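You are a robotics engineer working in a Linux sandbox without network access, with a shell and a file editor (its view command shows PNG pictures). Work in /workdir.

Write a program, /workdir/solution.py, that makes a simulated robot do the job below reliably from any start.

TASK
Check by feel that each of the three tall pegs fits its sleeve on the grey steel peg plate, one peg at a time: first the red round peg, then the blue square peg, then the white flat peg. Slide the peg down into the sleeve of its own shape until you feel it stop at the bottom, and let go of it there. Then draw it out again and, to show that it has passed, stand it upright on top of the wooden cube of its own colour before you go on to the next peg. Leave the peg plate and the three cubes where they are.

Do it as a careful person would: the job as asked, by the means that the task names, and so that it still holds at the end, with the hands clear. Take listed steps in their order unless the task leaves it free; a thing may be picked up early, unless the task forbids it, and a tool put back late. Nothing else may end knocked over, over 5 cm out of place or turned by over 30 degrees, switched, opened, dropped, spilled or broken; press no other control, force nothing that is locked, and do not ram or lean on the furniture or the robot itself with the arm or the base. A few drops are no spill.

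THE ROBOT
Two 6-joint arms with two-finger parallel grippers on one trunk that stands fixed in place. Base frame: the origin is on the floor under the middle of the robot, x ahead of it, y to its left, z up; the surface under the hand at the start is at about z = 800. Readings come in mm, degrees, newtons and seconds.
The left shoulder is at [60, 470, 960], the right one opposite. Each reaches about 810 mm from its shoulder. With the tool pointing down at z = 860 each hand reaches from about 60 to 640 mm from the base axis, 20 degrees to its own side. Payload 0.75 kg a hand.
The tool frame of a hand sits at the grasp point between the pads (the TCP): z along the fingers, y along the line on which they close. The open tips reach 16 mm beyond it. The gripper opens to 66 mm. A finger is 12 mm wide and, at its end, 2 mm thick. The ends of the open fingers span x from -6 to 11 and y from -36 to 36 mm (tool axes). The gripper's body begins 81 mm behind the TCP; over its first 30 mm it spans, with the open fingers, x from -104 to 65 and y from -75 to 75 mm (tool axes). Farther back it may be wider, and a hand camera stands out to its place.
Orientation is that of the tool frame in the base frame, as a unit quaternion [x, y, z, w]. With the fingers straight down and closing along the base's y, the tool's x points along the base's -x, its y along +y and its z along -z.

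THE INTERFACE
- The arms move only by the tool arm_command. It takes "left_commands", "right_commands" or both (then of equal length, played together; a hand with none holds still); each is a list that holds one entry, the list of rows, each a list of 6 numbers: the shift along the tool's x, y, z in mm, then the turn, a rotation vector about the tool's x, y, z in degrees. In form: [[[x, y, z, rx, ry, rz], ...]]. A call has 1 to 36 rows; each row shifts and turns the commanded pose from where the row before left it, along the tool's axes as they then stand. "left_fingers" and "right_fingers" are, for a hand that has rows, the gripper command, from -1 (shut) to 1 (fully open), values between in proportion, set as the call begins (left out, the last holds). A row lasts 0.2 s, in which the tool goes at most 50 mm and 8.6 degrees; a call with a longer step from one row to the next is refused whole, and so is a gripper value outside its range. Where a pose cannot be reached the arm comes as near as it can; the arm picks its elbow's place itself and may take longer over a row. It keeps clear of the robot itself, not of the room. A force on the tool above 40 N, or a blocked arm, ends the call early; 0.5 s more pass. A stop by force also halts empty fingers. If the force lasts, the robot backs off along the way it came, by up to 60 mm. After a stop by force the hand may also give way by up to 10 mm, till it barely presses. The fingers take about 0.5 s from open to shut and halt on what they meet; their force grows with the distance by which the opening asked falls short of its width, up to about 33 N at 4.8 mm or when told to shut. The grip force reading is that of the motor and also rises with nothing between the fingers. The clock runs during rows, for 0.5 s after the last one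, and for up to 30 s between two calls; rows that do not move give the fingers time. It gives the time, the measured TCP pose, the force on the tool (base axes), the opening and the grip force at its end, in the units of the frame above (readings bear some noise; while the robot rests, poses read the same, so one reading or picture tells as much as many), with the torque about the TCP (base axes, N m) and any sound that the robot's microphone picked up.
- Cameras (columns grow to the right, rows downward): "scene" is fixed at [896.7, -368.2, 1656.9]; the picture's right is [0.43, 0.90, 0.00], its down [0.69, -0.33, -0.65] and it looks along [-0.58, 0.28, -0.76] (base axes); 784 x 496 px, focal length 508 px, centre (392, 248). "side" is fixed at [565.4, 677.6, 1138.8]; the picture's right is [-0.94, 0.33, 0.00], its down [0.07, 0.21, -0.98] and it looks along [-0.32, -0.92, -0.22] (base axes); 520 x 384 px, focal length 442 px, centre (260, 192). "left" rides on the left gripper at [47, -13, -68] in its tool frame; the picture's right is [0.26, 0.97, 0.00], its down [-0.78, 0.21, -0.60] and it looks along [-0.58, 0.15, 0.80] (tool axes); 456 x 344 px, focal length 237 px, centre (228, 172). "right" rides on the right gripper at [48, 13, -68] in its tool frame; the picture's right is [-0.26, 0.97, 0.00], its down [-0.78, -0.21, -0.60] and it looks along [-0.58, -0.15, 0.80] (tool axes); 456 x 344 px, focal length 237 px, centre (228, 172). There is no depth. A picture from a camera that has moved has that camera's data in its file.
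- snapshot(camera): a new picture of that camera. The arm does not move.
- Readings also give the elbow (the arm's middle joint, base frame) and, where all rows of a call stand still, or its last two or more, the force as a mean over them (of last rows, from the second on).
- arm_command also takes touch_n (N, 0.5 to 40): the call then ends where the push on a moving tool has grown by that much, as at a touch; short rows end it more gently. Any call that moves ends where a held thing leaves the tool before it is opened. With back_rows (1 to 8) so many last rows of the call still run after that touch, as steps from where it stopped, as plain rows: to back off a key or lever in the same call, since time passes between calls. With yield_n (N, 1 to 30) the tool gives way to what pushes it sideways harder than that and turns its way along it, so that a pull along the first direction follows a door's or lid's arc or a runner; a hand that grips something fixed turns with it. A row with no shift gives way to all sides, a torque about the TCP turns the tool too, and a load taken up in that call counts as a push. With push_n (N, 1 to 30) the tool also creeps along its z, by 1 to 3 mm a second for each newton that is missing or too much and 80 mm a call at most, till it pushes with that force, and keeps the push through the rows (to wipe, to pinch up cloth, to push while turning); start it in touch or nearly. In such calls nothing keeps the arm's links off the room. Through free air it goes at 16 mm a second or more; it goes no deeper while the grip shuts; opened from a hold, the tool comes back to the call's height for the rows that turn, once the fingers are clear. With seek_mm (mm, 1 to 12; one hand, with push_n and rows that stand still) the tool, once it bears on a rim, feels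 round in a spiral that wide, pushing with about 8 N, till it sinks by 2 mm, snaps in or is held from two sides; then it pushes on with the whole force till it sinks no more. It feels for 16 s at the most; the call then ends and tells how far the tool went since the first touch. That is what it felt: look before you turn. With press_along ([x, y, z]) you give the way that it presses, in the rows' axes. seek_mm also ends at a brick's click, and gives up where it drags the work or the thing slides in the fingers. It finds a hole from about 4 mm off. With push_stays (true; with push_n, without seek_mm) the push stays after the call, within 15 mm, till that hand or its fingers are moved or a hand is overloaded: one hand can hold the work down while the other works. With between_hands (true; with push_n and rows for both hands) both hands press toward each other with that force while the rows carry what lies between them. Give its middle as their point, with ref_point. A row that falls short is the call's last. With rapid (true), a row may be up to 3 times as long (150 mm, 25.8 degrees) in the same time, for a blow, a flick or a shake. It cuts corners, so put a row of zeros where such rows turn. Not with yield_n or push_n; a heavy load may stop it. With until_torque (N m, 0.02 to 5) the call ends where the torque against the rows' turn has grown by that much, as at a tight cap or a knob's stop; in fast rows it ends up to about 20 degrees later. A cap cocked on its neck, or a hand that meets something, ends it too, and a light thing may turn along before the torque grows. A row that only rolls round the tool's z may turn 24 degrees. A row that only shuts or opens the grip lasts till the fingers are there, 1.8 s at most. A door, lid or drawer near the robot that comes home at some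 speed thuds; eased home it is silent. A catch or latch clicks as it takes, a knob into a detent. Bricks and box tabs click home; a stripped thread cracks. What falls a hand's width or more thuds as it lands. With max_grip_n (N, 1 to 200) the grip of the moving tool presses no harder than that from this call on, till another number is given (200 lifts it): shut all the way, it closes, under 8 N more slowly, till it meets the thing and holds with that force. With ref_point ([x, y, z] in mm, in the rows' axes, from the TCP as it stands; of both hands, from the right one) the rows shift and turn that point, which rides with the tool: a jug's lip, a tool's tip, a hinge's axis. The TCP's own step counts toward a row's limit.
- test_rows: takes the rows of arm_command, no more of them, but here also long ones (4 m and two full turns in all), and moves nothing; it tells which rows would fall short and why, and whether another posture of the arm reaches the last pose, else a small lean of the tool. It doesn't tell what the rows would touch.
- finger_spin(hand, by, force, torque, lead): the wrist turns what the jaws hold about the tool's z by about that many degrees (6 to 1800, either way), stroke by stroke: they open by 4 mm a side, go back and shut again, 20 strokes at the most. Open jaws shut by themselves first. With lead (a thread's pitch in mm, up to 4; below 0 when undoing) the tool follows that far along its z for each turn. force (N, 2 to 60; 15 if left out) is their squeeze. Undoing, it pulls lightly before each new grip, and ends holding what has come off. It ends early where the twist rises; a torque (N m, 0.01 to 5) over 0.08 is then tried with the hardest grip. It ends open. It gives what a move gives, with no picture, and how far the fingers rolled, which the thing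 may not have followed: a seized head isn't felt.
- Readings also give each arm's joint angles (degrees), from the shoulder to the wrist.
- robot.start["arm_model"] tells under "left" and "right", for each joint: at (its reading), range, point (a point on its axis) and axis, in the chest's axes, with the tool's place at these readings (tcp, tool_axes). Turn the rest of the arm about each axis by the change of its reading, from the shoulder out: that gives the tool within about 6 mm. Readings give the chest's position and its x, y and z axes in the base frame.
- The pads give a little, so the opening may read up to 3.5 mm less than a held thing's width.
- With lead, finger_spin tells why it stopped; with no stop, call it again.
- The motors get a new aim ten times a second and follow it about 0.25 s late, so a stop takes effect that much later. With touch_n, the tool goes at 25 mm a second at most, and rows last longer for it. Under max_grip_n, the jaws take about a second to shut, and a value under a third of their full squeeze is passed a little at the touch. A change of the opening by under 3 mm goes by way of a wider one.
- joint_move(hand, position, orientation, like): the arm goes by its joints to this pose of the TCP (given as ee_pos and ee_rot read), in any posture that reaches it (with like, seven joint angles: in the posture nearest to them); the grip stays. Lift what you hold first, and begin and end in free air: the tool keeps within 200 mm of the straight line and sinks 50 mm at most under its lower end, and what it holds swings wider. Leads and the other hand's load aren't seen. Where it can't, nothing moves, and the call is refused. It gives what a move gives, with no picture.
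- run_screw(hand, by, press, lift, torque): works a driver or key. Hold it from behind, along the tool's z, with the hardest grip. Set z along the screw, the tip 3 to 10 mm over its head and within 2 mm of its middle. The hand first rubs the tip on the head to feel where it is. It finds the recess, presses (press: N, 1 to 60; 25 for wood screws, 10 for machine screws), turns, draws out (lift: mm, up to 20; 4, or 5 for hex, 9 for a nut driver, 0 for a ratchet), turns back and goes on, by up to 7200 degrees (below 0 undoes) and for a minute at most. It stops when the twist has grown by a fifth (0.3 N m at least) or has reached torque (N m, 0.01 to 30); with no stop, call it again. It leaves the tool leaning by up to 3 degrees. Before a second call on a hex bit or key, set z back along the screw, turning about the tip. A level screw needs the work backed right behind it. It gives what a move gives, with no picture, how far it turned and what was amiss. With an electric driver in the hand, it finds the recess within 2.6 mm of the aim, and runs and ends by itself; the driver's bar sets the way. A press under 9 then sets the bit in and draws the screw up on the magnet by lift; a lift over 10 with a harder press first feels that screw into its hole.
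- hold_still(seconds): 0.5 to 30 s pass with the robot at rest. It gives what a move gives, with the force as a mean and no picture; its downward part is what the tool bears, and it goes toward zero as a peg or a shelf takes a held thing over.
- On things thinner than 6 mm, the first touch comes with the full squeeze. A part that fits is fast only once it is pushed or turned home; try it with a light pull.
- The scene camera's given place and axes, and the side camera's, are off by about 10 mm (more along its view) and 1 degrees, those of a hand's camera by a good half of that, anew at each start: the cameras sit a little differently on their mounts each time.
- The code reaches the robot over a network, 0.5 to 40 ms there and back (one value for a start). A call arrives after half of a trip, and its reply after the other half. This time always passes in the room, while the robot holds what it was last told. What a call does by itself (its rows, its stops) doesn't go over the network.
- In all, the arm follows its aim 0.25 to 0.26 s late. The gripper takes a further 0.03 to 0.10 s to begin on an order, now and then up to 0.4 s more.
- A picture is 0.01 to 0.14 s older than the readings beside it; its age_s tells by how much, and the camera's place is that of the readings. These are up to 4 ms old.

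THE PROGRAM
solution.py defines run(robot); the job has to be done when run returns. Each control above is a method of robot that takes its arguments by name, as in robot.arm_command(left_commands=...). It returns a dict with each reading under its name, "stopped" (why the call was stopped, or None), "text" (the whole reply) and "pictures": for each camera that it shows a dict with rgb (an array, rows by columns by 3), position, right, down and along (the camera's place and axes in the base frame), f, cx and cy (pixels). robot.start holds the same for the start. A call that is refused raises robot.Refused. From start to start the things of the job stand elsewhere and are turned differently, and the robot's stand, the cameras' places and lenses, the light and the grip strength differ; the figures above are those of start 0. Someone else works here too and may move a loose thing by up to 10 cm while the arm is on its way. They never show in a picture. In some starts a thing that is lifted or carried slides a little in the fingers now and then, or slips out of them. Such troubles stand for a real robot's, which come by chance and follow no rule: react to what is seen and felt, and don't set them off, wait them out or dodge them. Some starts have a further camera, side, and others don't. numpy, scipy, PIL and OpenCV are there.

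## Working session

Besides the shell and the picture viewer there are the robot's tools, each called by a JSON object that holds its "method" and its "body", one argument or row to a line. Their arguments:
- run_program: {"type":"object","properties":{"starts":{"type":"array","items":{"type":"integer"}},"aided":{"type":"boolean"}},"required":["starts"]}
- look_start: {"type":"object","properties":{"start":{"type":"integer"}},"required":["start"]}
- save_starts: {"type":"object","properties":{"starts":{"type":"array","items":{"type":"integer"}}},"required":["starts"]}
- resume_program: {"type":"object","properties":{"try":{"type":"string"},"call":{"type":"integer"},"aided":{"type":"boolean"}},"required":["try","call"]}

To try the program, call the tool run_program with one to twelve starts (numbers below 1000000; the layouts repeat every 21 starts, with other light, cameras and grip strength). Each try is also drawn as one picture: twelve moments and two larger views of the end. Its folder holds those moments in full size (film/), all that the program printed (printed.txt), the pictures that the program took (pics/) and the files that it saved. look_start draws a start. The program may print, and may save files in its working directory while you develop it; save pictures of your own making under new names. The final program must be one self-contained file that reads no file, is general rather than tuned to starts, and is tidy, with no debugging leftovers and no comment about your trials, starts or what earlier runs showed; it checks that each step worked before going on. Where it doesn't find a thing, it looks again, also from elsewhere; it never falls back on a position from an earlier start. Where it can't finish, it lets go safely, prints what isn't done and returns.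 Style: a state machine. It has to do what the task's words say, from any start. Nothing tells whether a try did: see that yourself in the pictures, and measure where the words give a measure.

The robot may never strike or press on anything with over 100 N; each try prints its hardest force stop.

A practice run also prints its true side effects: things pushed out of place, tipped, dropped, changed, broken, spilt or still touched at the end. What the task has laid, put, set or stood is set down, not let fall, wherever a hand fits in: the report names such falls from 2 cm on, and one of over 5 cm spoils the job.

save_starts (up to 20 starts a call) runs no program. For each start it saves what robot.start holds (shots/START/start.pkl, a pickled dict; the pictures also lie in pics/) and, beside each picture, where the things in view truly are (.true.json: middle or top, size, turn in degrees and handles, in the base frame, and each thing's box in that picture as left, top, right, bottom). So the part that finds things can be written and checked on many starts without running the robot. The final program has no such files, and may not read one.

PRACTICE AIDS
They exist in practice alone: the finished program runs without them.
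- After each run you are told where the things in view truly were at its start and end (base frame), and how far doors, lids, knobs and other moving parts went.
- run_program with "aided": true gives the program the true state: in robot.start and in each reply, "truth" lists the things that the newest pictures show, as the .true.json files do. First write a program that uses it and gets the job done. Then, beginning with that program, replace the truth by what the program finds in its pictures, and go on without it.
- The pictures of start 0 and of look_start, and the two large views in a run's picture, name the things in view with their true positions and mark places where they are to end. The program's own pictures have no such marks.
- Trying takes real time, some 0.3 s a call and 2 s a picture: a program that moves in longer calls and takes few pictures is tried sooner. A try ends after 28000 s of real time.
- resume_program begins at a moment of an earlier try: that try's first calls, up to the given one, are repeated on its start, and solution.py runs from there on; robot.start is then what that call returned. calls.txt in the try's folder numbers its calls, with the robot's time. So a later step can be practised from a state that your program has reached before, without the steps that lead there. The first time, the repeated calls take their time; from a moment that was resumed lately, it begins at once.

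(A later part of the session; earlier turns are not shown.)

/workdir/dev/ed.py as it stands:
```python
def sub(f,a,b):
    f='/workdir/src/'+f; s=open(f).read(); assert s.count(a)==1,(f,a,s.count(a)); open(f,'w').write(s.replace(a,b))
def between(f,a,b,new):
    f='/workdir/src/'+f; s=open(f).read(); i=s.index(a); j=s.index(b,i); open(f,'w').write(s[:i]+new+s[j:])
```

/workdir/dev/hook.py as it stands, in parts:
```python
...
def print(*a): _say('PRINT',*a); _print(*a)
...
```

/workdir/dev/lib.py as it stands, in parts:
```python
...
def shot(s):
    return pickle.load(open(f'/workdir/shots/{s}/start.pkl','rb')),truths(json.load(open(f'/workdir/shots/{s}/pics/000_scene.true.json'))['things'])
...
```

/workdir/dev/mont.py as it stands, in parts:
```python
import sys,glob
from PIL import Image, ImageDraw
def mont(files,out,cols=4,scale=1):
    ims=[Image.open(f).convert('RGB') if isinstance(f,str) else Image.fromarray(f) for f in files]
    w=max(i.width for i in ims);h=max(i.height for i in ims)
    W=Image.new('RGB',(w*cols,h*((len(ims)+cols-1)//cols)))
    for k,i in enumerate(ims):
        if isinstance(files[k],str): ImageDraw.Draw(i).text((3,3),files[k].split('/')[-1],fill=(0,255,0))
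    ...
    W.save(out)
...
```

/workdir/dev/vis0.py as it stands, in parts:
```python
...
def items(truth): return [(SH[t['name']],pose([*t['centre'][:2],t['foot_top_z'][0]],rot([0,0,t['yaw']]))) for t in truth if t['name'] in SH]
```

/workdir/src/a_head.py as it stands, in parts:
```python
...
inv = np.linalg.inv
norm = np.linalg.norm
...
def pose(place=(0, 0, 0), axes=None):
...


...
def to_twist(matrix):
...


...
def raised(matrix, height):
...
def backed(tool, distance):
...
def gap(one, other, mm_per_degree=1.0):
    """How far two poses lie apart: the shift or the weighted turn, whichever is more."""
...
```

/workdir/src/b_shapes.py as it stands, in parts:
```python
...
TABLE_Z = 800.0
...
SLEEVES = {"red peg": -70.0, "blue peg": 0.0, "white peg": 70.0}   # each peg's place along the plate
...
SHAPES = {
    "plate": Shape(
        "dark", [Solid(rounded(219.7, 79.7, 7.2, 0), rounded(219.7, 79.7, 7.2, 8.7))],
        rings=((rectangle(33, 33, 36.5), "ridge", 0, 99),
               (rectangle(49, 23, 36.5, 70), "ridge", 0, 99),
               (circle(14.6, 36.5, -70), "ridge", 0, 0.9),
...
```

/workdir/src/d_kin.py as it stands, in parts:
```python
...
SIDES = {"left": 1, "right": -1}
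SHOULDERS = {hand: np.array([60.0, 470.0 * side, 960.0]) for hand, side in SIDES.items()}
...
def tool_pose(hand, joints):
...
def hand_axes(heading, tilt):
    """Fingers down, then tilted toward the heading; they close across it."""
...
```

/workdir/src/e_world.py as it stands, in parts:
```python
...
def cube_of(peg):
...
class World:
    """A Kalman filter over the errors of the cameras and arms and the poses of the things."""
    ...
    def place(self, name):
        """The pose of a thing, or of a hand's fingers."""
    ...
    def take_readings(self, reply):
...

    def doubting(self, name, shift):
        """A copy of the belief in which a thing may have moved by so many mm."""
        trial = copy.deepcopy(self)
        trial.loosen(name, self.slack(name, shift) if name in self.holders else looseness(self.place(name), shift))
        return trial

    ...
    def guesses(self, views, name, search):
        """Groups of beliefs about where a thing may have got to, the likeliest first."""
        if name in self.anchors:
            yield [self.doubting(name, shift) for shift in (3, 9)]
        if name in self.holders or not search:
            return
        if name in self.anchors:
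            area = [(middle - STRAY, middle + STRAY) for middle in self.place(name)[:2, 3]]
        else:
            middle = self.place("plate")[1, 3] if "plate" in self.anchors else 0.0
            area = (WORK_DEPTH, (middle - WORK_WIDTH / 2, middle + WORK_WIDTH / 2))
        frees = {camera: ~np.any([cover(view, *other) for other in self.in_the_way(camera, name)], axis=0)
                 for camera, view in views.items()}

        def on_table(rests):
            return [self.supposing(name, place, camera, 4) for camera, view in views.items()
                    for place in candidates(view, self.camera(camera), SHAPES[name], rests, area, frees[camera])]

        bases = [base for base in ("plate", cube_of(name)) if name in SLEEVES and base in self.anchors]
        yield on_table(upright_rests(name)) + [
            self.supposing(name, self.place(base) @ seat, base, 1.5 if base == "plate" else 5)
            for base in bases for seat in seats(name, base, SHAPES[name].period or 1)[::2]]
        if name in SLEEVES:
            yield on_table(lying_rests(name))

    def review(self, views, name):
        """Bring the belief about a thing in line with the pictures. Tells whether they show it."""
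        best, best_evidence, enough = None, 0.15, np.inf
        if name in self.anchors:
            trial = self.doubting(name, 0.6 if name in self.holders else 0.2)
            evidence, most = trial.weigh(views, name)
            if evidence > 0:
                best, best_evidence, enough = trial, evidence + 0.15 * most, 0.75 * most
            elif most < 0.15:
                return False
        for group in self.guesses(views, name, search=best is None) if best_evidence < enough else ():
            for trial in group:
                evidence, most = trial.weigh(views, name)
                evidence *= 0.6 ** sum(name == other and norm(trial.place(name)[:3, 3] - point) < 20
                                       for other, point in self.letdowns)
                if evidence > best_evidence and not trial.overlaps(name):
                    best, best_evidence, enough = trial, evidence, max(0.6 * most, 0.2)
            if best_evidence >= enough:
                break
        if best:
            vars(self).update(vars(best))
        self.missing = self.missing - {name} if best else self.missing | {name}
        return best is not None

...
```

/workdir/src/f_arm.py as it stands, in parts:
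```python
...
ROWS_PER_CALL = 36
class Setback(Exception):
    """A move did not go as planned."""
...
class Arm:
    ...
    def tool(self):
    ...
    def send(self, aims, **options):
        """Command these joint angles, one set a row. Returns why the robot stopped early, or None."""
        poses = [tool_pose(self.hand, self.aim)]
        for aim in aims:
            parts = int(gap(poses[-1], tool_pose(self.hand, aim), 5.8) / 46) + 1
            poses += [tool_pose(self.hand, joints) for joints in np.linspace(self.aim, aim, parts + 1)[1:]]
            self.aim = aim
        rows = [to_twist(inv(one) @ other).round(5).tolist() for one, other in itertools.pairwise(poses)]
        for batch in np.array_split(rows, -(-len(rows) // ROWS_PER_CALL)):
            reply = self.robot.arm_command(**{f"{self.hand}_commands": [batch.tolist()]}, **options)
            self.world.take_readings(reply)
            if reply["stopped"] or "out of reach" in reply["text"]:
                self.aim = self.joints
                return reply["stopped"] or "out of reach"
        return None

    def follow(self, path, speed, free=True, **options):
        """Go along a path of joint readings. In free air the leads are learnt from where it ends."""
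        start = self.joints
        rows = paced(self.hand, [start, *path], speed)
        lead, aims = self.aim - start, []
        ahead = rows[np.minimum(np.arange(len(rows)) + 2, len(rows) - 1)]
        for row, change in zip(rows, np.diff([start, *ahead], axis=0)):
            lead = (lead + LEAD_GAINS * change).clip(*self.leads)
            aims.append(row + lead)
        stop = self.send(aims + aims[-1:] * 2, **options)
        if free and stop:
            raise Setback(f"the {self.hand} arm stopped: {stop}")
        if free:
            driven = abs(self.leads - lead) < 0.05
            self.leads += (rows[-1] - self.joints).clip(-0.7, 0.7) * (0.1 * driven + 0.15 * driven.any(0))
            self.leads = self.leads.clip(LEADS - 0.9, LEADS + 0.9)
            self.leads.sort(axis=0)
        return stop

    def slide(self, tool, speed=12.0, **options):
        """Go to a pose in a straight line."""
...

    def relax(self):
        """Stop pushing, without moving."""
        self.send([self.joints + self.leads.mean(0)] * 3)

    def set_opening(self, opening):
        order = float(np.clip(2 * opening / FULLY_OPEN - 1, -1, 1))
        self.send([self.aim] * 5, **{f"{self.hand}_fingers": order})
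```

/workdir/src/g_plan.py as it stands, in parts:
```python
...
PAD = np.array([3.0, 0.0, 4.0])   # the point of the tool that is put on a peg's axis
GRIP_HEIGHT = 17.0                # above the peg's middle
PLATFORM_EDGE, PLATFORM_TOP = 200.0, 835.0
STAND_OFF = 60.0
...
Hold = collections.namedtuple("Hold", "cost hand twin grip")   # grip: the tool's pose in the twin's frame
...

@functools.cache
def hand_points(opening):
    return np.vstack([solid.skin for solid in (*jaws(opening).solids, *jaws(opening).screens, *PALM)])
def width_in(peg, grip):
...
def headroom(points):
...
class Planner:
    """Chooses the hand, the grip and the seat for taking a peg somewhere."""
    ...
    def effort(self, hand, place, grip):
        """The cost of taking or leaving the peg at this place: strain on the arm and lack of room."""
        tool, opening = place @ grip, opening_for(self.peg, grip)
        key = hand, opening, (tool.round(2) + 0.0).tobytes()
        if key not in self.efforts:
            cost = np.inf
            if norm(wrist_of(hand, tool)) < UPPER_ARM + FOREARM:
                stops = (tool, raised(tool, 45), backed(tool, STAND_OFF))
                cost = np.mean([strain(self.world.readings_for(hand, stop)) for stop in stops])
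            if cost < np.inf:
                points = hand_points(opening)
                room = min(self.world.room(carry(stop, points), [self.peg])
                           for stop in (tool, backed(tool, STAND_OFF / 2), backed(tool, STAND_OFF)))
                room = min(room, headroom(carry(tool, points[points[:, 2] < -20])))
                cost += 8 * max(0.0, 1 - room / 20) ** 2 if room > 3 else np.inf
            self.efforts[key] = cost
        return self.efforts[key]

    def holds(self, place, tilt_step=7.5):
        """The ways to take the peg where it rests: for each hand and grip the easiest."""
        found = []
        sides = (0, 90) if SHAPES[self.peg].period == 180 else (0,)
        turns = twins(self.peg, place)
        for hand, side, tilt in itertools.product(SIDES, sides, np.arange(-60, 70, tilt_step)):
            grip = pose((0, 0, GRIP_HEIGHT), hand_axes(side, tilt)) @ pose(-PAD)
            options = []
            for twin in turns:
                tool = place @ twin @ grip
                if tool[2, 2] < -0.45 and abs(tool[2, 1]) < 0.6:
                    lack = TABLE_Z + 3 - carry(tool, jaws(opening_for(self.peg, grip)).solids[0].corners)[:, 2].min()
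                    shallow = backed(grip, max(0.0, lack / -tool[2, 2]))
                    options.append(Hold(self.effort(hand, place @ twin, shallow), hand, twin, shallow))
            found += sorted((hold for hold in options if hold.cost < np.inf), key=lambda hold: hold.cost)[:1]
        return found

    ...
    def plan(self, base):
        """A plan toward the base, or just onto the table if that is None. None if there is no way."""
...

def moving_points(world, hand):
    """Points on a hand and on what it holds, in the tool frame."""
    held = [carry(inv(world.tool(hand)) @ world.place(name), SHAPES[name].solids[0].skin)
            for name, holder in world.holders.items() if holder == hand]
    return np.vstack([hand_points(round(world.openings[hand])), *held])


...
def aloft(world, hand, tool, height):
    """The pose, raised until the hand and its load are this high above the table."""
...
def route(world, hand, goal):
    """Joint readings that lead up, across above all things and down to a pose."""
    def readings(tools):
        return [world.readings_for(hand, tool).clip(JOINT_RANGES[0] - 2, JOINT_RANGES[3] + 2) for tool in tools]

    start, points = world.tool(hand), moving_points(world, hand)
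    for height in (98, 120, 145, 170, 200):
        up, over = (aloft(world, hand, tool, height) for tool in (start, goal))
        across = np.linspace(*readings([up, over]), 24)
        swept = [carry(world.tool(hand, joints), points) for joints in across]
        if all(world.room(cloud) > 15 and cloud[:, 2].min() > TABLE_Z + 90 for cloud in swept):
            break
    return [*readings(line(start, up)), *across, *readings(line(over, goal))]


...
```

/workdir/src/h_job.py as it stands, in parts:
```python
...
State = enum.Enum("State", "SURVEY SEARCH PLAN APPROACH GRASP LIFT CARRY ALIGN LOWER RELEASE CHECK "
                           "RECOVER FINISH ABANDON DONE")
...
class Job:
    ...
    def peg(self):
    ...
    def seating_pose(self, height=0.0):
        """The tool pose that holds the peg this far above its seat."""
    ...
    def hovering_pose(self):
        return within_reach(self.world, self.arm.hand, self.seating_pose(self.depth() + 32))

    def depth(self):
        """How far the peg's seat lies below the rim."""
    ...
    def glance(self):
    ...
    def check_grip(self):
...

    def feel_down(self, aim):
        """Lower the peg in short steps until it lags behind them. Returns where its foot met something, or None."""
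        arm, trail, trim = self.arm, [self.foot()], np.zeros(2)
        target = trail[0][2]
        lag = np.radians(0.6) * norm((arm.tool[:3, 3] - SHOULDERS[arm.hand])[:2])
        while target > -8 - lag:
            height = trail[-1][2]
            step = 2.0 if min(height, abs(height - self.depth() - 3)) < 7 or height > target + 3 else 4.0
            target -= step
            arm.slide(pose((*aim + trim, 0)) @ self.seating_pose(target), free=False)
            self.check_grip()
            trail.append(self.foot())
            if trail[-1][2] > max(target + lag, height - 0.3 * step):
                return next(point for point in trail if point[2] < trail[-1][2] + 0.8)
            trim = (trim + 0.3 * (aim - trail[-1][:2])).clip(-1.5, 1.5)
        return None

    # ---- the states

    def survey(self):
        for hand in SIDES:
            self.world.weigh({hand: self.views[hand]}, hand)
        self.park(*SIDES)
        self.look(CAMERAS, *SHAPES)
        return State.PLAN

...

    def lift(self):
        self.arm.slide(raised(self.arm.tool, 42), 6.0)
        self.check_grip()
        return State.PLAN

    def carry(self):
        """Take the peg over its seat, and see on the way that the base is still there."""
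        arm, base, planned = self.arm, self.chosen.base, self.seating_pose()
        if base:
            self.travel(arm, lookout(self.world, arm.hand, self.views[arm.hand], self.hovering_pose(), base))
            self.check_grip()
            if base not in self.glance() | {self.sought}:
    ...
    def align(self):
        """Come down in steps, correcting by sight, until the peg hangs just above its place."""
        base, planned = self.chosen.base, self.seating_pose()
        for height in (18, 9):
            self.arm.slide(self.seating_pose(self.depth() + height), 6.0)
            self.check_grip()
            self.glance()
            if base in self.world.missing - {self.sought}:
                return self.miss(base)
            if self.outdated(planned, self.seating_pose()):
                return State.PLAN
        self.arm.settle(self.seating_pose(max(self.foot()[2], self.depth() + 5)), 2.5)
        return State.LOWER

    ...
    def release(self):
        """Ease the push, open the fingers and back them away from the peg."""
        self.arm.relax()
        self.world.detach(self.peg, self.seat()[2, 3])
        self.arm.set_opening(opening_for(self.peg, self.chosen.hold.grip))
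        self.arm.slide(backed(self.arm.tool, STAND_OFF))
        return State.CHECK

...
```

```bash
cd /workdir && cp -r src /workdir/dev/src_v009 && cat > /tmp/e1.py <<'EOF'
from ed import *
# grips
sub('g_plan.py','''GRIP_HEIGHT = 17.0                # above the peg's middle
''','''GRIP_HEIGHTS = {8.0: 0.0, 19.0: 1.2}   # above the peg's middle, with the cost of holding less of it
WIDE_GRIP_COST = 1.5                   # the flat peg held by its edges hides much from the hand's camera
''')
sub('g_plan.py','''                points = hand_points(opening)
                room = min(self.world.room(carry(stop, points), [self.peg])
                           for stop in (tool, backed(tool, STAND_OFF / 2), backed(tool, STAND_OFF)))
                room = min(room, headroom(carry(tool, points[points[:, 2] < -20])))
                cost += 8 * max(0.0, 1 - room / 20) ** 2 if room > 3 else np.inf
''','''                points = hand_points(opening)
                tips, body = (np.vstack([carry(backed(tool, distance), points[part]) for distance in (0, 30, 60)])
                              for part in (points[:, 2] > -20, points[:, 2] <= -20))
                cost += crowding(self.world.room(tips, [self.peg]), 7)
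                cost += crowding(min(self.world.room(body, [self.peg]), headroom(body)), 20)
''')
sub('g_plan.py','''@functools.cache
def hand_points''','''def crowding(room, ample):
    return 8 * max(0.0, 1 - room / ample) ** 2 if room > 3 else np.inf


@functools.cache
def hand_points''')
sub('g_plan.py','''        for hand, side, tilt in itertools.product(SIDES, sides, np.arange(-60, 70, tilt_step)):
            grip = pose((0, 0, GRIP_HEIGHT), hand_axes(side, tilt)) @ pose(-PAD)
            options = []
''','''        for hand, side, height, tilt in itertools.product(SIDES, sides, GRIP_HEIGHTS, np.arange(-60, 70, tilt_step)):
            grip = pose((0, 0, height), hand_axes(side, tilt)) @ pose(-PAD)
            cost, options = GRIP_HEIGHTS[height] + WIDE_GRIP_COST * (side > 0), []
''')
sub('g_plan.py','options.append(Hold(self.effort(hand','options.append(Hold(cost + self.effort(hand')
# route with sag
sub('g_plan.py','''def moving_points(world, hand):
    """Points on a hand and on what it holds, in the tool frame."""
    held = [carry(inv(world.tool(hand)) @ world.place(name), SHAPES[name].solids[0].skin)
            for name, holder in world.holders.items() if holder == hand]
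''','''def moving_points(world, hand, sag=0.0):
    """Points on a hand and on what it holds, in the tool frame; that may have slid down by `sag`."""
    held = [carry(inv(world.tool(hand)) @ raised(world.place(name), -drop), SHAPES[name].solids[0].skin)
            for name, holder in world.holders.items() if holder == hand for drop in {0.0, sag}]
''')
sub('g_plan.py','''    start, points = world.tool(hand), moving_points(world, hand)
    for height in (98, 120, 145, 170, 200):
        up, over = (aloft(world, hand, tool, height) for tool in (start, goal))
        across = np.linspace(*readings([up, over]), 24)
        swept = [carry(world.tool(hand, joints), points) for joints in across]
        if all(world.room(cloud) > 15 and cloud[:, 2].min() > TABLE_Z + 90 for cloud in swept):
            break
''','''    def clear(tool):
        return carry(tool, points)[:, 2].min() > TABLE_Z + 90 and world.room(carry(tool, sagging)) > 15

    start, points, sagging = world.tool(hand), moving_points(world, hand), moving_points(world, hand, 30)
    for height in (98, 120, 145, 170, 200):
        up, over = (aloft(world, hand, tool, height) for tool in (start, goal))
        across = np.linspace(*readings([up, over]), 24)
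        if all(clear(world.tool(hand, joints)) for joints in across):
            break
''')
# held review
sub('e_world.py','''                best, best_evidence, enough = trial, evidence + 0.15 * most, 0.75 * most
''','''                bonus, share = (0.08, 0.95) if name in self.holders else (0.15, 0.75)
                best, best_evidence, enough = trial, evidence + bonus * most, share * most
''')
sub('e_world.py','''    def doubting(self, name, shift):
        """A copy of the belief in which a thing may have moved by so many mm."""
        trial = copy.deepcopy(self)
''','''    def doubting(self, name, shift, drop=0.0):
        """A copy of the belief in which a thing has sunk by `drop` and may have moved by `shift`."""
        trial = copy.deepcopy(self)
        trial.state[self.slots[name][:3]] -= drop * self.place(name)[2, :3]
''')
sub('e_world.py','''        if name in self.holders or not search:
''','''        if name in self.holders:
            yield [self.doubting(name, 6, drop) for drop in (15, 32)]
        if name in self.holders or not search:
''')
# arm
between('f_arm.py','        poses = [tool_pose(self.hand, self.aim)]','    def follow','''        steps = [self.aim]
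        for aim in aims:
            parts = int(gap(tool_pose(self.hand, steps[-1]), tool_pose(self.hand, aim), 5.8) / 46) + 1
            steps += list(np.linspace(steps[-1], aim, parts + 1)[1:])
        for batch in np.array_split(steps[1:], -(-(len(steps) - 1) // ROWS_PER_CALL)):
            tools = [tool_pose(self.hand, joints) for joints in (self.aim, *batch)]
            rows = [to_twist(inv(one) @ other).round(5).tolist() for one, other in itertools.pairwise(tools)]
            reply = self.robot.arm_command(**{f"{self.hand}_commands": [rows]}, **options)
            self.world.take_readings(reply)
            if reply["stopped"] or "out of reach" in reply["text"]:
                self.aim = self.joints
                return reply["stopped"] or "out of reach"
            self.aim = batch[-1]
        return None

''')
between('f_arm.py','    def relax','    def set_opening','')
sub('f_arm.py','''raise Setback(f"the {self.hand} arm stopped: {stop}")''','''raise Setback(stop)''')
# job
between('h_job.py','    def feel_down','    # ---- the states','''    def feel_down(self, offset):
        """Lower the peg in short steps until it lags behind them, then take back the excess push.
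        Returns where its foot met something, or None."""
        arm, trail, trim = self.arm, [(self.foot(), self.arm.aim)], np.zeros(2)
        target = self.foot()[2]
        lag = np.radians(0.6) * norm((arm.tool[:3, 3] - SHOULDERS[arm.hand])[:2])
        while target > -8 - lag:
            height, aim = self.foot()[2], arm.aim
            step = 2.0 if min(height, abs(height - self.depth() - 3)) < 7 or height > target + 3 else 4.0
            target -= step
            arm.slide(pose((*offset + trim, 0)) @ self.seating_pose(target), free=False)
            self.check_grip()
            foot = self.foot()
            trail.append((foot, aim))
            if foot[2] > max(target + lag, height - 0.3 * step):
                touch, aim = next(entry for entry in trail if entry[0][2] < foot[2] + 0.8)
                arm.send([aim] * 2)
                return touch
            trim = (trim + 0.3 * (offset - foot[:2])).clip(-1.5, 1.5)
        return None

''')
sub('h_job.py','''        """Ease the push, open the fingers and back them away from the peg."""
        self.arm.relax()
''','''        """Open the fingers and back them away from the peg."""
''')
sub('h_job.py','''        self.arm.relax()
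''','')
sub('h_job.py','self.seating_pose(self.depth() + 32)','self.seating_pose(self.depth() + 48)')
sub('h_job.py','for height in (18, 9):','for height in (20, 9):')
sub('h_job.py','''    def lift(self):
        self.arm.slide(raised(self.arm.tool, 42), 6.0)
        self.check_grip()
        return State.PLAN
''','''    def lift(self):
        """Draw the peg straight up until it is seen to be clear of where it was."""
        goal = self.world.place(self.peg)[2, 3] + 42
        for _ in range(3):
            rise = goal - self.world.place(self.peg)[2, 3]
            if rise > 9:
                self.arm.slide(raised(self.arm.tool, rise), 6.0)
                self.check_grip()
                self.glance()
        return State.PLAN
''')
EOF
PYTHONPATH=dev python3 /tmp/e1.py && ./build.sh dev && cat dev/t_plan.py dev/show.py
```

```text
1587 solution.py
import sys; sys.path.insert(0,'dev')
from lib import *
for s in map(int,sys.argv[1:]):
    d,T=shot(s); w=World(d); t=time.time(); o=[]
    for n in T: w.put(n,T[n],STANDING)
    for peg in SLEEVES:
        for base in ('plate',cube_of(peg)):
            if peg not in T: continue
            for k in range(3):
                p=Planner(w,peg).plan(base)
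                if not p: o.append('NONE'); break
                g=p.hold.grip; tilt=np.degrees(np.arctan2(-g[2,0],-g[2,2]))
                goal=(w.place(p.base) if p.base else np.eye(4))@p.seat
                o.append('%s%s t%3.0f c%4.1f d%3.0f/%3.0f'%(p.hold.hand[0].upper(),'' if p.base else '*',tilt,p.cost,norm(wrist_of(p.hold.hand,w.place(peg)@p.hold.twin@g)),norm(wrist_of(p.hold.hand,goal@g))))
                w.put(peg,goal,STANDING)
                if p.base: break
    print('%2d'%s,' | '.join(o),'%.0fs'%(time.time()-t),flush=True)
import sys; sys.path.insert(0,'dev')
from lib import *
def world_of(v):
    w=World.__new__(World); w.missing=set(); w.letdowns=[]; vars(w).update(copy.deepcopy(v)); return w
if __name__=='__main__':
  ims=[]
  for a in sys.argv[1:]:
    if 'runs' in a: D=pickle.load(open(a+'/log.pkl','rb')); continue
    k=int(a.rstrip('slra')); L=D['looks'][k]; w=world_of(L['after'])
    cams=[c for c in L['pics'] if a[-1]=='a' or (c[0]==a[-1] if a[-1] in 'slr' else c!='scene')]
    for c in cams:
        v=View(L['pics'][c]); back=inv(w.camera(c))
        im=draw(v,[(w.shape(n),back@w.place(n)) for n in (*w.anchors,*SIDES)],1.4 if c!='scene' else 0.82)
        cv2.putText(im,'%s %s'%(a,c),(5,20),0,0.6,(255,255,0),1); ims.append(im)
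  mont(ims,'/tmp/m.png',min(3,len(ims)))
```

```bash
cd /workdir && export OMP_NUM_THREADS=1; cat dev/lib.py; cat > dev/t_plan.py <<'EOF'
import sys; sys.path.insert(0,'dev')
from lib import *
for s in map(int,sys.argv[1:]):
    d,T=shot(s); w=World(d); t=time.time(); o=[]
    for n in T: w.anchors[n]=T[n]
    for peg in SLEEVES:
        for base in ('plate',cube_of(peg)):
            if peg not in T: continue
            for k in range(3):
                p=Planner(w,peg).plan(base)
                if not p: o.append('NONE'); break
                g=p.hold.grip; tilt=np.degrees(np.arctan2(-g[2,0],-g[2,2]))
                goal=(w.place(p.base) if p.base else np.eye(4))@p.seat
                o.append('%s%s%s%s t%.0f c%.1f'%(p.hold.hand[0].upper(),'' if p.base else '*','W'*(width_in(peg,g)>30),'^'*int(carry(g,PAD)[2]>12),tilt,p.cost))
                w.anchors[peg]=goal
                if p.base: break
    print('%2d'%s,' | '.join(o),'%.0fs'%(time.time()-t),flush=True)
EOF
(python3 dev/t_plan.py 0 1 2 3 4 5 6 7 8 9 > /tmp/a.txt & python3 dev/t_plan.py 10 11 12 13 14 15 16 17 18 19 > /tmp/b.txt; wait); cat /tmp/a.txt /tmp/b.txt
```

```text
import glob,pickle,json,sys,time
for _f in sorted(glob.glob('/workdir/src/*.py')): exec(compile(open(_f).read(),_f,'exec'))
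from mont import mont
np.set_printoptions(precision=2, suppress=True, linewidth=200)
def campose(p):
    R=np.c_[p['right'],p['down'],p['along']]; u,_,v=np.linalg.svd(R); return pose(p['position'],u@v)
def toolpose(d,h): return pose(d[h+'_ee_pos'],Rotation.from_quat(d[h+'_ee_rot']).as_matrix())
TN={'peg plate':'plate','red round peg':'red peg','blue square peg':'blue peg','white flat peg':'white peg','red wooden block':'red cube','blue wooden block':'blue cube','white wooden block':'white cube'}
def truths(T):
    return {TN[t['name']]:pose([*t['centre'][:2],t['foot_top_z'][0] if 'plate' in t['name'] else np.mean(t['foot_top_z'])],turn(z=t['yaw'])) for t in T if t['name'] in TN}
def shot(s):
    return pickle.load(open(f'/workdir/shots/{s}/start.pkl','rb')),truths(json.load(open(f'/workdir/shots/{s}/pics/000_scene.true.json'))['things'])
def draw(view,items,scale=2,img=None,col=(0,255,0)):
    if img is None: img=cv2.resize(view.rgb,None,fx=scale,fy=scale,interpolation=cv2.INTER_CUBIC).clip(0,255).astype(np.uint8)
    for i,(sh,M) in enumerate(items):
        o=Outline(view,sh,M,items[:i]+items[i+1:])
        for u in (o.pixels+.5)*scale-.5: 
            u=np.rint(u).astype(int); img[u[1]:u[1]+1+(scale>1),u[0]:u[0]+1+(scale>1)]=col
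    return img
 0 R t7 c0.0 | L t45 c2.9 | R t7 c0.0 | R t45 c2.7 | R t7 c0.0 | R t38 c1.4 7s
 1 L t7 c0.0 | L t7 c0.0 | R t15 c0.3 | L t38 c1.5 | R t23 c2.0 | R t38 c1.2 7s
 2 L t7 c0.1 | L t15 c0.1 | R t7 c0.0 | R t45 c2.6 | R t15 c0.5 | R t38 c1.2 8s
 3 L t7 c0.0 | L t7 c0.0 | L t15 c0.3 | L t38 c1.3 | R*W t60 c11.6 | L t7 c0.0 | L t38 c1.1 9s
 4 L t7 c0.0 | L t7 c0.0 | L t15 c0.3 | L t15 c0.1 | LW t15 c2.0 | L t38 c1.6 7s
 5 L t7 c0.0 | L t30 c0.8 | R t23 c1.0 | L t7 c0.0 | RW t30 c4.1 | RW t38 c2.5 7s
 6 L t15 c0.3 | L t23 c0.3 | R t7 c0.0 | R t38 c1.3 | R t15 c0.6 | R t30 c0.8 6s
 7 L t15 c0.3 | L t45 c2.6 | R t7 c0.1 | R t45 c2.2 | R t23 c1.0 | R t23 c0.5 7s
 8 L t7 c0.0 | L t7 c0.0 | L t15 c0.5 | L t23 c0.4 | R* t7 c3.2 | L t7 c0.0 | L t38 c1.4 12s
 9 L t7 c0.0 | L t7 c0.0 | L t7 c0.0 | L t15 c0.1 | LW t23 c2.9 | L^ t38 c6.2 13s
10 L t7 c0.0 | L t15 c0.1 | R t30 c2.3 | L t15 c0.1 | R* t23 c3.4 | L t7 c0.1 | L t30 c0.5 13s
11 L t7 c0.1 | L t30 c0.8 | R t15 c0.6 | L t45 c2.9 | R t30 c3.4 | R t38 c1.3 6s
12 L t7 c0.0 | L t45 c2.7 | L t23 c0.8 | L t7 c0.0 | RW t38 c5.0 | RW t45 c3.9 13s
13 L t23 c0.9 | L t38 c1.3 | R t7 c0.0 | R t45 c2.0 | RW t7 c1.5 | R t7 c0.0 6s
14 L t7 c0.0 | L t15 c0.1 | L t7 c0.1 | L t38 c1.0 | R* t7 c3.2 | L t7 c0.2 | L t7 c0.0 11s
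15 L t7 c0.0 | L t7 c0.0 | L t30 c2.2 | L t15 c0.1 | R* t7 c3.1 | L t7 c0.0 | RW t53 c4.0 13s
16 L t7 c0.0 | L t7 c0.0 | R t7 c0.2 | L t15 c0.1 | RW t15 c2.3 | RW t23 c1.8 8s
17 L t7 c0.0 | L t15 c0.1 | L t23 c0.8 | L t15 c0.1 | R* t7 c3.2 | L t7 c0.0 | L t23 c0.3 13s
18 L t7 c0.0 | L t7 c0.0 | L t23 c1.4 | L t15 c0.4 | L t7 c0.0 | L t30 c0.6 7s
19 L t7 c0.0 | L t30 c0.8 | L t23 c0.8 | L t53 c2.7 | R* t7 c3.6 | L t15 c0.6 | L t38 c1.9 11s
```

{"method": "run_program", "body": {
  "starts": [21,22,23,24,25,26,27,28,29,30,31,32],
  "aided": true
}}

```text
start 21: the program ran to its end; ended at 390 s after 250 calls; force stops 0; side effects: none; picture: runs/010_start21/film.png
truly, at the start (base frame, mm): red round peg middle [247.0, 30.0, 837.0], turned -25.0 degrees; round sleeve top [312.0, -150.0, 813.0], turned 0.0 degrees; red wooden block middle [612.0, 39.0, 822.0], turned 73.0 degrees; blue square peg middle [319.0, -439.0, 837.0], turned 165.0 degrees; square sleeve top [382.0, -150.0, 813.0], turned 0.0 degrees; blue wooden block middle [616.0, -36.0, 822.0], turned 170.0 degrees; white flat peg middle [455.0, -293.0, 837.0], turned 169.0 degrees; flat sleeve top [452.0, -150.0, 813.0], turned 0.0 degrees; white wooden block middle [652.0, -165.0, 822.0], turned -10.0 degrees; peg plate middle [382.0, -150.0, 819.0], turned 0.0 degrees
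truly, at the end (base frame, mm): red round peg middle [614.0, 38.0, 882.0], turned -131.0 degrees; round sleeve top [312.0, -150.0, 813.0], turned 0.0 degrees; red wooden block middle [612.0, 39.0, 822.0], turned 73.0 degrees; blue square peg middle [558.0, -86.0, 882.0], turned 135.0 degrees; square sleeve top [382.0, -150.0, 813.0], turned 0.0 degrees; blue wooden block middle [558.0, -86.0, 822.0], turned 165.0 degrees; white flat peg middle [656.0, -166.0, 882.0], turned -145.0 degrees; flat sleeve top [452.0, -150.0, 813.0], turned 0.0 degrees; white wooden block middle [652.0, -165.0, 822.0], turned -10.0 degrees; peg plate middle [382.0, -150.0, 819.0], turned 0.0 degrees
The red peg went down to the bottom of its sleeve.
The red peg stands on the red cube.
The blue peg went down to the bottom of its sleeve.
The blue peg stands on the blue cube.
The white peg went down to the bottom of its sleeve.
The white peg stands on the white cube.

start 22: the program ran to its end; ended at 379 s after 240 calls; force stops 0; side effects: none; picture: runs/010_start22/film.png
truly, at the start (base frame, mm): red round peg middle [266.0, 243.0, 837.0], turned -16.0 degrees; round sleeve top [260.0, 21.0, 813.0], turned 0.0 degrees; red wooden block middle [498.0, 296.0, 822.0], turned -26.0 degrees; blue square peg middle [272.0, -246.0, 837.0], turned -83.0 degrees; square sleeve top [330.0, 21.0, 813.0], turned 0.0 degrees; blue wooden block middle [581.0, 46.0, 822.0], turned -78.0 degrees; white flat peg middle [443.0, -151.0, 837.0], turned 107.0 degrees; flat sleeve top [400.0, 21.0, 813.0], turned 0.0 degrees; white wooden block middle [513.0, -17.0, 822.0], turned 83.0 degrees; peg plate middle [330.0, 21.0, 819.0], turned 0.0 degrees
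truly, at the end (base frame, mm): red round peg middle [498.0, 296.0, 882.0], turned 53.0 degrees; round sleeve top [260.0, 21.0, 813.0], turned 0.0 degrees; red wooden block middle [498.0, 296.0, 822.0], turned -26.0 degrees; blue square peg middle [581.0, 46.0, 882.0], turned -124.0 degrees; square sleeve top [330.0, 21.0, 813.0], turned 0.0 degrees; blue wooden block middle [581.0, 46.0, 822.0], turned -78.0 degrees; white flat peg middle [514.0, -16.0, 882.0], turned 24.0 degrees; flat sleeve top [400.0, 21.0, 813.0], turned 0.0 degrees; white wooden block middle [513.0, -17.0, 822.0], turned 83.0 degrees; upper clamp knob middle [289.0, -695.0, 1109.0], turned to 0.0 degrees (shut 0.0, open 180.0); peg plate middle [330.0, 21.0, 819.0], turned 0.0 degrees
truly, parts that move: upper clamp knob turns from 0 (shut) to 180 (open) degrees: 0 at the start, 0 to 0 on the way, 0 at the end
The red peg went down to the bottom of its sleeve.
The red peg stands on the red cube.
The blue peg went down to the bottom of its sleeve.
The blue peg stands on the blue cube.
The white peg went down to the bottom of its sleeve.
The white peg stands on the white cube.

start 23: the program ran to its end; ended at 393 s after 254 calls; force stops 0; side effects: none; picture: runs/010_start23/film.png
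truly, at the start (base frame, mm): red round peg middle [230.0, 107.0, 837.0], turned 98.0 degrees; round sleeve top [260.0, -36.0, 813.0], turned 0.0 degrees; red wooden block middle [383.0, 136.0, 822.0], turned 119.0 degrees; blue square peg middle [401.0, -120.0, 837.0], turned -136.0 degrees; square sleeve top [330.0, -36.0, 813.0], turned 0.0 degrees; blue wooden block middle [591.0, -9.0, 822.0], turned -76.0 degrees; white flat peg middle [486.0, -97.0, 837.0], turned 82.0 degrees; flat sleeve top [400.0, -36.0, 813.0], turned 0.0 degrees; white wooden block middle [600.0, -98.0, 822.0], turned -1.0 degrees; peg plate middle [330.0, -36.0, 819.0], turned 0.0 degrees
truly, at the end (base frame, mm): red round peg middle [382.0, 138.0, 882.0], turned 127.0 degrees; round sleeve top [260.0, -36.0, 813.0], turned 0.0 degrees; red wooden block middle [383.0, 136.0, 822.0], turned 119.0 degrees; blue square peg middle [591.0, -8.0, 882.0], turned -151.0 degrees; square sleeve top [330.0, -36.0, 813.0], turned 0.0 degrees; blue wooden block middle [591.0, -9.0, 822.0], turned -76.0 degrees; white flat peg middle [600.0, -97.0, 882.0], turned 14.0 degrees; flat sleeve top [400.0, -36.0, 813.0], turned 0.0 degrees; white wooden block middle [600.0, -98.0, 822.0], turned -1.0 degrees; upper clamp knob middle [289.0, -645.0, 1109.0], turned to 0.0 degrees (shut 0.0, open 180.0); peg plate middle [330.0, -36.0, 819.0], turned 0.0 degrees
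truly, parts that move: upper clamp knob turns from 0 (shut) to 180 (open) degrees: 0 at the start, 0 to 0 on the way, 0 at the end
The red peg went down to the bottom of its sleeve.
The red peg stands on the red cube.
The blue peg went down to the bottom of its sleeve.
The blue peg stands on the blue cube.
The white peg went down to the bottom of its sleeve.
The white peg stands on the white cube.

start 24: the program ran to its end; ended at 444 s after 281 calls; force stops 0; side effects: none; picture: runs/010_start24/film.png
truly, at the start (base frame, mm): red round peg middle [297.0, 278.0, 837.0], turned -136.0 degrees; round sleeve top [310.0, 143.0, 813.0], turned 0.0 degrees; red wooden block middle [434.0, 274.0, 822.0], turned -159.0 degrees; blue square peg middle [412.0, 40.0, 837.0], turned 66.0 degrees; square sleeve top [380.0, 143.0, 813.0], turned 0.0 degrees; blue wooden block middle [554.0, 26.0, 822.0], turned -96.0 degrees; white flat peg middle [597.0, -53.0, 837.0], turned 109.0 degrees; flat sleeve top [450.0, 143.0, 813.0], turned 0.0 degrees; white wooden block middle [590.0, 96.0, 822.0], turned 65.0 degrees; peg plate middle [380.0, 143.0, 819.0], turned 0.0 degrees
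truly, at the end (base frame, mm): red round peg middle [435.0, 276.0, 882.0], turned -127.0 degrees; round sleeve top [310.0, 143.0, 813.0], turned 0.0 degrees; red wooden block middle [434.0, 274.0, 822.0], turned -159.0 degrees; blue square peg middle [553.0, 27.0, 882.0], turned -36.0 degrees; square sleeve top [380.0, 143.0, 813.0], turned 0.0 degrees; blue wooden block middle [554.0, 26.0, 822.0], turned -96.0 degrees; white flat peg middle [589.0, 97.0, 882.0], turned -54.0 degrees; flat sleeve top [450.0, 143.0, 813.0], turned 0.0 degrees; white wooden block middle [590.0, 96.0, 822.0], turned 66.0 degrees; peg plate middle [380.0, 143.0, 819.0], turned 0.0 degrees
The red peg went down to the bottom of its sleeve.
The red peg stands on the red cube.
The blue peg went down to the bottom of its sleeve.
The blue peg stands on the blue cube.
The white peg went down to the bottom of its sleeve.
The white peg stands on the white cube.

start 25: the program ran to its end; ended at 377 s after 243 calls; force stops 0; side effects: none; picture: runs/010_start25/film.png
truly, at the start (base frame, mm): red round peg middle [334.0, 325.0, 837.0], turned 167.0 degrees; round sleeve top [260.0, 147.0, 813.0], turned 0.0 degrees; red wooden block middle [524.0, 292.0, 822.0], turned -34.0 degrees; blue square peg middle [288.0, -46.0, 837.0], turned 49.0 degrees; square sleeve top [330.0, 147.0, 813.0], turned 0.0 degrees; blue wooden block middle [537.0, 201.0, 822.0], turned 27.0 degrees; white flat peg middle [462.0, 47.0, 837.0], turned -158.0 degrees; flat sleeve top [400.0, 147.0, 813.0], turned 0.0 degrees; white wooden block middle [544.0, 3.0, 822.0], turned 178.0 degrees; peg plate middle [330.0, 147.0, 819.0], turned 0.0 degrees
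truly, at the end (base frame, mm): red round peg middle [524.0, 291.0, 882.0], turned 45.0 degrees; round sleeve top [260.0, 147.0, 813.0], turned 0.0 degrees; red wooden block middle [524.0, 292.0, 822.0], turned -34.0 degrees; blue square peg middle [536.0, 203.0, 882.0], turned 12.0 degrees; square sleeve top [330.0, 147.0, 813.0], turned 0.0 degrees; blue wooden block middle [537.0, 201.0, 822.0], turned 27.0 degrees; white flat peg middle [543.0, 3.0, 882.0], turned 133.0 degrees; flat sleeve top [400.0, 147.0, 813.0], turned 0.0 degrees; white wooden block middle [544.0, 3.0, 822.0], turned 178.0 degrees; peg plate middle [330.0, 147.0, 819.0], turned 0.0 degrees; upper clamp knob middle [289.0, -695.0, 1109.0], turned to 0.0 degrees (shut 0.0, open 180.0)
truly, parts that move: upper clamp knob turns from 0 (shut) to 180 (open) degrees: 0 at the start, 0 to 0 on the way, 0 at the end
The red peg went down to the bottom of its sleeve.
The red peg stands on the red cube.
The blue peg went down to the bottom of its sleeve.
The blue peg stands on the blue cube.
The white peg went down to the bottom of its sleeve.
The white peg stands on the white cube.

start 26: the program ran to its end; ended at 455 s after 302 calls; force stops 0; side effects: none; picture: runs/010_start26/film.png
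truly, at the start (base frame, mm): red round peg middle [220.0, 206.0, 837.0], turned -173.0 degrees; round sleeve top [260.0, 66.0, 813.0], turned 0.0 degrees; red wooden block middle [633.0, 201.0, 822.0], turned 39.0 degrees; blue square peg middle [322.0, -143.0, 837.0], turned -139.0 degrees; square sleeve top [330.0, 66.0, 813.0], turned 0.0 degrees; blue wooden block middle [410.0, 207.0, 822.0], turned 58.0 degrees; white flat peg middle [428.0, -175.0, 837.0], turned -80.0 degrees; flat sleeve top [400.0, 66.0, 813.0], turned 0.0 degrees; white wooden block middle [578.0, -136.0, 822.0], turned -98.0 degrees; peg plate middle [330.0, 66.0, 819.0], turned 0.0 degrees
truly, at the end (base frame, mm): red round peg middle [633.0, 200.0, 882.0], turned -85.0 degrees; round sleeve top [260.0, 66.0, 813.0], turned 0.0 degrees; red wooden block middle [633.0, 201.0, 822.0], turned 39.0 degrees; blue square peg middle [409.0, 207.0, 882.0], turned -122.0 degrees; square sleeve top [330.0, 66.0, 813.0], turned 0.0 degrees; blue wooden block middle [410.0, 207.0, 822.0], turned 58.0 degrees; white flat peg middle [578.0, -137.0, 882.0], turned -82.0 degrees; flat sleeve top [400.0, 66.0, 813.0], turned 0.0 degrees; white wooden block middle [578.0, -136.0, 822.0], turned -98.0 degrees; upper clamp knob middle [289.0, -645.0, 1109.0], turned to 0.0 degrees (shut 0.0, open 180.0); peg plate middle [330.0, 66.0, 819.0], turned 0.0 degrees
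truly, parts that move: upper clamp knob turns from 0 (shut) to 180 (open) degrees: 0 at the start, 0 to 0 on the way, 0 at the end
The red peg went down to the bottom of its sleeve.
The red peg stands on the red cube.
The blue peg went down to the bottom of its sleeve.
The blue peg stands on the blue cube.
The white peg stopped 25 mm above its seat.
The white peg went down to the bottom of its sleeve.
The white peg stands on the white cube.

start 27: the program ran to its end; ended at 380 s after 249 calls; force stops 0; side effects: none; picture: runs/010_start27/film.png
truly, at the start (base frame, mm): red round peg middle [214.0, 164.0, 837.0], turned -127.0 degrees; round sleeve top [300.0, -50.0, 813.0], turned 0.0 degrees; red wooden block middle [567.0, 183.0, 822.0], turned -40.0 degrees; blue square peg middle [402.0, -174.0, 837.0], turned 171.0 degrees; square sleeve top [370.0, -50.0, 813.0], turned 0.0 degrees; blue wooden block middle [542.0, -15.0, 822.0], turned 102.0 degrees; white flat peg middle [444.0, -290.0, 837.0], turned 94.0 degrees; flat sleeve top [440.0, -50.0, 813.0], turned 0.0 degrees; white wooden block middle [614.0, -165.0, 822.0], turned 154.0 degrees; peg plate middle [370.0, -50.0, 819.0], turned 0.0 degrees
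truly, at the end (base frame, mm): red round peg middle [566.0, 184.0, 882.0], turned -169.0 degrees; round sleeve top [300.0, -50.0, 813.0], turned 0.0 degrees; red wooden block middle [567.0, 183.0, 822.0], turned -40.0 degrees; blue square peg middle [543.0, -13.0, 882.0], turned -34.0 degrees; square sleeve top [370.0, -50.0, 813.0], turned 0.0 degrees; blue wooden block middle [542.0, -15.0, 822.0], turned 101.0 degrees; white flat peg middle [614.0, -166.0, 882.0], turned 34.0 degrees; flat sleeve top [440.0, -51.0, 813.0], turned 0.0 degrees; white wooden block middle [614.0, -165.0, 822.0], turned 154.0 degrees; peg plate middle [370.0, -50.0, 819.0], turned 0.0 degrees
The red peg went down to the bottom of its sleeve.
The red peg stands on the red cube.
The blue peg went down to the bottom of its sleeve.
The blue peg stands on the blue cube.
The white peg went down to the bottom of its sleeve.
The white peg stands on the white cube.

start 28: the program ran to its end; ended at 408 s after 265 calls; force stops 0; side effects: none; picture: runs/010_start28/film.png
truly, at the start (base frame, mm): red round peg middle [344.0, 96.0, 837.0], turned -15.0 degrees; round sleeve top [310.0, -38.0, 813.0], turned 0.0 degrees; red wooden block middle [660.0, 105.0, 822.0], turned 178.0 degrees; blue square peg middle [379.0, -174.0, 837.0], turned 3.0 degrees; square sleeve top [380.0, -38.0, 813.0], turned 0.0 degrees; blue wooden block middle [626.0, -78.0, 822.0], turned -124.0 degrees; white flat peg middle [440.0, -221.0, 837.0], turned 116.0 degrees; flat sleeve top [450.0, -38.0, 813.0], turned 0.0 degrees; white wooden block middle [589.0, -219.0, 822.0], turned 125.0 degrees; peg plate middle [380.0, -38.0, 819.0], turned 0.0 degrees
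truly, at the end (base frame, mm): red round peg middle [660.0, 105.0, 882.0], turned -88.0 degrees; round sleeve top [310.0, -38.0, 813.0], turned 0.0 degrees; red wooden block middle [660.0, 105.0, 822.0], turned 178.0 degrees; blue square peg middle [625.0, -78.0, 882.0], turned 147.0 degrees; square sleeve top [380.0, -38.0, 813.0], turned 0.0 degrees; blue wooden block middle [626.0, -78.0, 822.0], turned -124.0 degrees; white flat peg middle [590.0, -218.0, 882.0], turned 50.0 degrees; flat sleeve top [450.0, -38.0, 813.0], turned 0.0 degrees; white wooden block middle [589.0, -219.0, 822.0], turned 125.0 degrees; upper clamp knob middle [339.0, -695.0, 1109.0], turned to 0.0 degrees (shut 0.0, open 180.0); peg plate middle [380.0, -38.0, 819.0], turned 0.0 degrees
truly, parts that move: upper clamp knob turns from 0 (shut) to 180 (open) degrees: 0 at the start, 0 to 0 on the way, 0 at the end
The red peg stopped 26 mm above its seat.
The red peg went down to the bottom of its sleeve.
The red peg stands on the red cube.
The blue peg went down to the bottom of its sleeve.
The blue peg stands on the blue cube.
The white peg went down to the bottom of its sleeve.
The white peg stands on the white cube.

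start 29: the program ran to its end; ended at 427 s after 277 calls; force stops 0; side effects: none; picture: runs/010_start29/film.png
truly, at the start (base frame, mm): red round peg middle [317.0, 247.0, 837.0], turned 45.0 degrees; round sleeve top [260.0, 162.0, 813.0], turned 0.0 degrees; red wooden block middle [424.0, 373.0, 822.0], turned 81.0 degrees; blue square peg middle [278.0, -75.0, 837.0], turned 18.0 degrees; square sleeve top [330.0, 162.0, 813.0], turned 0.0 degrees; blue wooden block middle [518.0, 81.0, 822.0], turned -150.0 degrees; white flat peg middle [415.0, -148.0, 837.0], turned 158.0 degrees; flat sleeve top [400.0, 162.0, 813.0], turned 0.0 degrees; white wooden block middle [492.0, -26.0, 822.0], turned 79.0 degrees; peg plate middle [330.0, 162.0, 819.0], turned 0.0 degrees
truly, at the end (base frame, mm): red round peg middle [425.0, 371.0, 882.0], turned -53.0 degrees; round sleeve top [260.0, 162.0, 813.0], turned 0.0 degrees; red wooden block middle [424.0, 373.0, 822.0], turned 81.0 degrees; blue square peg middle [518.0, 82.0, 882.0], turned -46.0 degrees; square sleeve top [330.0, 162.0, 813.0], turned 0.0 degrees; blue wooden block middle [518.0, 81.0, 822.0], turned -150.0 degrees; white flat peg middle [491.0, -25.0, 882.0], turned -41.0 degrees; flat sleeve top [400.0, 162.0, 813.0], turned 0.0 degrees; white wooden block middle [492.0, -26.0, 822.0], turned 79.0 degrees; upper clamp knob middle [289.0, -645.0, 1109.0], turned to 0.0 degrees (shut 0.0, open 180.0); peg plate middle [330.0, 162.0, 819.0], turned 0.0 degrees
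truly, parts that move: upper clamp knob turns from 0 (shut) to 180 (open) degrees: 0 at the start, 0 to 0 on the way, 0 at the end
The red peg went down to the bottom of its sleeve.
The red peg stands on the red cube.
The blue peg went down to the bottom of its sleeve.
The blue peg stands on the blue cube.
The white peg went down to the bottom of its sleeve.
The white peg stands on the white cube.

start 30: the program ran to its end; ended at 482 s after 305 calls; force stops 1, the hardest at 40 N; side effects: none; picture: runs/010_start30/film.png
truly, at the start (base frame, mm): red round peg middle [343.0, 420.0, 837.0], turned 132.0 degrees; round sleeve top [310.0, 210.0, 813.0], turned 0.0 degrees; red wooden block middle [417.0, 374.0, 822.0], turned 46.0 degrees; blue square peg middle [332.0, 131.0, 837.0], turned -99.0 degrees; square sleeve top [380.0, 210.0, 813.0], turned 0.0 degrees; blue wooden block middle [491.0, 112.0, 822.0], turned 131.0 degrees; white flat peg middle [444.0, -10.0, 837.0], turned 70.0 degrees; flat sleeve top [450.0, 210.0, 813.0], turned 0.0 degrees; white wooden block middle [585.0, 43.0, 822.0], turned -177.0 degrees; peg plate middle [380.0, 210.0, 819.0], turned 0.0 degrees
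truly, at the end (base frame, mm): red round peg middle [418.0, 375.0, 882.0], turned 107.0 degrees; round sleeve top [310.0, 210.0, 813.0], turned 0.0 degrees; red wooden block middle [417.0, 374.0, 822.0], turned 46.0 degrees; blue square peg middle [494.0, 109.0, 882.0], turned -34.0 degrees; square sleeve top [380.0, 210.0, 813.0], turned 0.0 degrees; blue wooden block middle [491.0, 112.0, 822.0], turned 131.0 degrees; white flat peg middle [588.0, 44.0, 882.0], turned -132.0 degrees; flat sleeve top [450.0, 210.0, 813.0], turned 0.0 degrees; white wooden block middle [585.0, 43.0, 822.0], turned -177.0 degrees; peg plate middle [380.0, 210.0, 819.0], turned 0.0 degrees
truly, parts that move: upper clamp knob turns from 0 (shut) to 180 (open) degrees: 0 at the start, 0 to 0 on the way, 0 at the end
The red peg went down to the bottom of its sleeve.
The red peg stands on the red cube.
The blue peg stopped 26 mm above its seat.
The blue peg went down to the bottom of its sleeve.
The blue peg stands on the blue cube.
The white peg went down to the bottom of its sleeve.
align: stopped in row 5 (right hand): the force on the tool passed its limit at 40 N (the readings are from after the stop); the commanded pose is now the measured one
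The white peg stands on the white cube.

start 31: the program ran to its end; ended at 441 s after 277 calls; force stops 0; side effects: none; picture: runs/010_start31/film.png
truly, at the start (base frame, mm): red round peg middle [264.0, 253.0, 837.0], turned 26.0 degrees; round sleeve top [260.0, 111.0, 813.0], turned 0.0 degrees; red wooden block middle [570.0, 305.0, 822.0], turned -106.0 degrees; blue square peg middle [432.0, -99.0, 837.0], turned -75.0 degrees; square sleeve top [330.0, 111.0, 813.0], turned 0.0 degrees; blue wooden block middle [545.0, 236.0, 822.0], turned -71.0 degrees; white flat peg middle [511.0, -88.0, 837.0], turned 20.0 degrees; flat sleeve top [400.0, 111.0, 813.0], turned 0.0 degrees; white wooden block middle [490.0, 37.0, 822.0], turned -36.0 degrees; peg plate middle [330.0, 111.0, 819.0], turned 0.0 degrees
truly, at the end (base frame, mm): red round peg middle [570.0, 306.0, 882.0], turned -39.0 degrees; round sleeve top [260.0, 111.0, 813.0], turned 0.0 degrees; red wooden block middle [570.0, 305.0, 822.0], turned -106.0 degrees; blue square peg middle [545.0, 236.0, 882.0], turned 109.0 degrees; square sleeve top [330.0, 111.0, 813.0], turned 0.0 degrees; blue wooden block middle [545.0, 236.0, 822.0], turned -71.0 degrees; white flat peg middle [488.0, 38.0, 882.0], turned 130.0 degrees; flat sleeve top [400.0, 111.0, 813.0], turned 0.0 degrees; white wooden block middle [490.0, 37.0, 822.0], turned -36.0 degrees; peg plate middle [330.0, 111.0, 819.0], turned 0.0 degrees
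The red peg went down to the bottom of its sleeve.
The red peg stands on the red cube.
The blue peg went down to the bottom of its sleeve.
The blue peg stands on the blue cube.
The white peg went down to the bottom of its sleeve.
The white peg stands on the white cube.

start 32: the program ran to its end; ended at 474 s after 307 calls; force stops 1, the hardest at 40 N; side effects: none; picture: runs/010_start32/film.png
truly, at the start (base frame, mm): red round peg middle [260.0, 151.0, 837.0], turned 119.0 degrees; round sleeve top [325.0, 0.0, 813.0], turned 0.0 degrees; red wooden block middle [630.0, 194.0, 822.0], turned -61.0 degrees; blue square peg middle [397.0, -222.0, 837.0], turned -180.0 degrees; square sleeve top [395.0, 0.0, 813.0], turned 0.0 degrees; blue wooden block middle [602.0, 12.0, 822.0], turned 24.0 degrees; white flat peg middle [559.0, -251.0, 837.0], turned 22.0 degrees; flat sleeve top [465.0, 0.0, 813.0], turned 0.0 degrees; white wooden block middle [411.0, -103.0, 822.0], turned -63.0 degrees; peg plate middle [395.0, 0.0, 819.0], turned 0.0 degrees
truly, at the end (base frame, mm): red round peg middle [630.0, 194.0, 882.0], turned 45.0 degrees; round sleeve top [325.0, -1.0, 813.0], turned 0.0 degrees; red wooden block middle [630.0, 194.0, 822.0], turned -61.0 degrees; blue square peg middle [601.0, 13.0, 882.0], turned 144.0 degrees; square sleeve top [395.0, -1.0, 813.0], turned 0.0 degrees; blue wooden block middle [602.0, 12.0, 822.0], turned 24.0 degrees; white flat peg middle [409.0, -103.0, 882.0], turned 102.0 degrees; flat sleeve top [465.0, -1.0, 813.0], turned 0.0 degrees; white wooden block middle [411.0, -103.0, 822.0], turned -62.0 degrees; upper clamp knob middle [289.0, -745.0, 1109.0], turned to 0.0 degrees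 (shut 0.0, open 180.0); peg plate middle [395.0, -1.0, 819.0], turned 0.0 degrees
truly, parts that move: upper clamp knob turns from 0 (shut) to 180 (open) degrees: 0 at the start, 0 to 0 on the way, 0 at the end
The red peg went down to the bottom of its sleeve.
The red peg stands on the red cube.
The blue peg stopped 26 mm above its seat.
The blue peg stopped 26 mm above its seat.
The blue peg stopped 26 mm above its seat.
The blue peg went down to the bottom of its sleeve.
The blue peg stands on the blue cube.
align: stopped in row 7 (right hand): the force on the tool passed its limit at 40 N (the readings are from after the stop); the commanded pose is now the measured one
The white peg went down to the bottom of its sleeve.
The white peg stands on the white cube.
```

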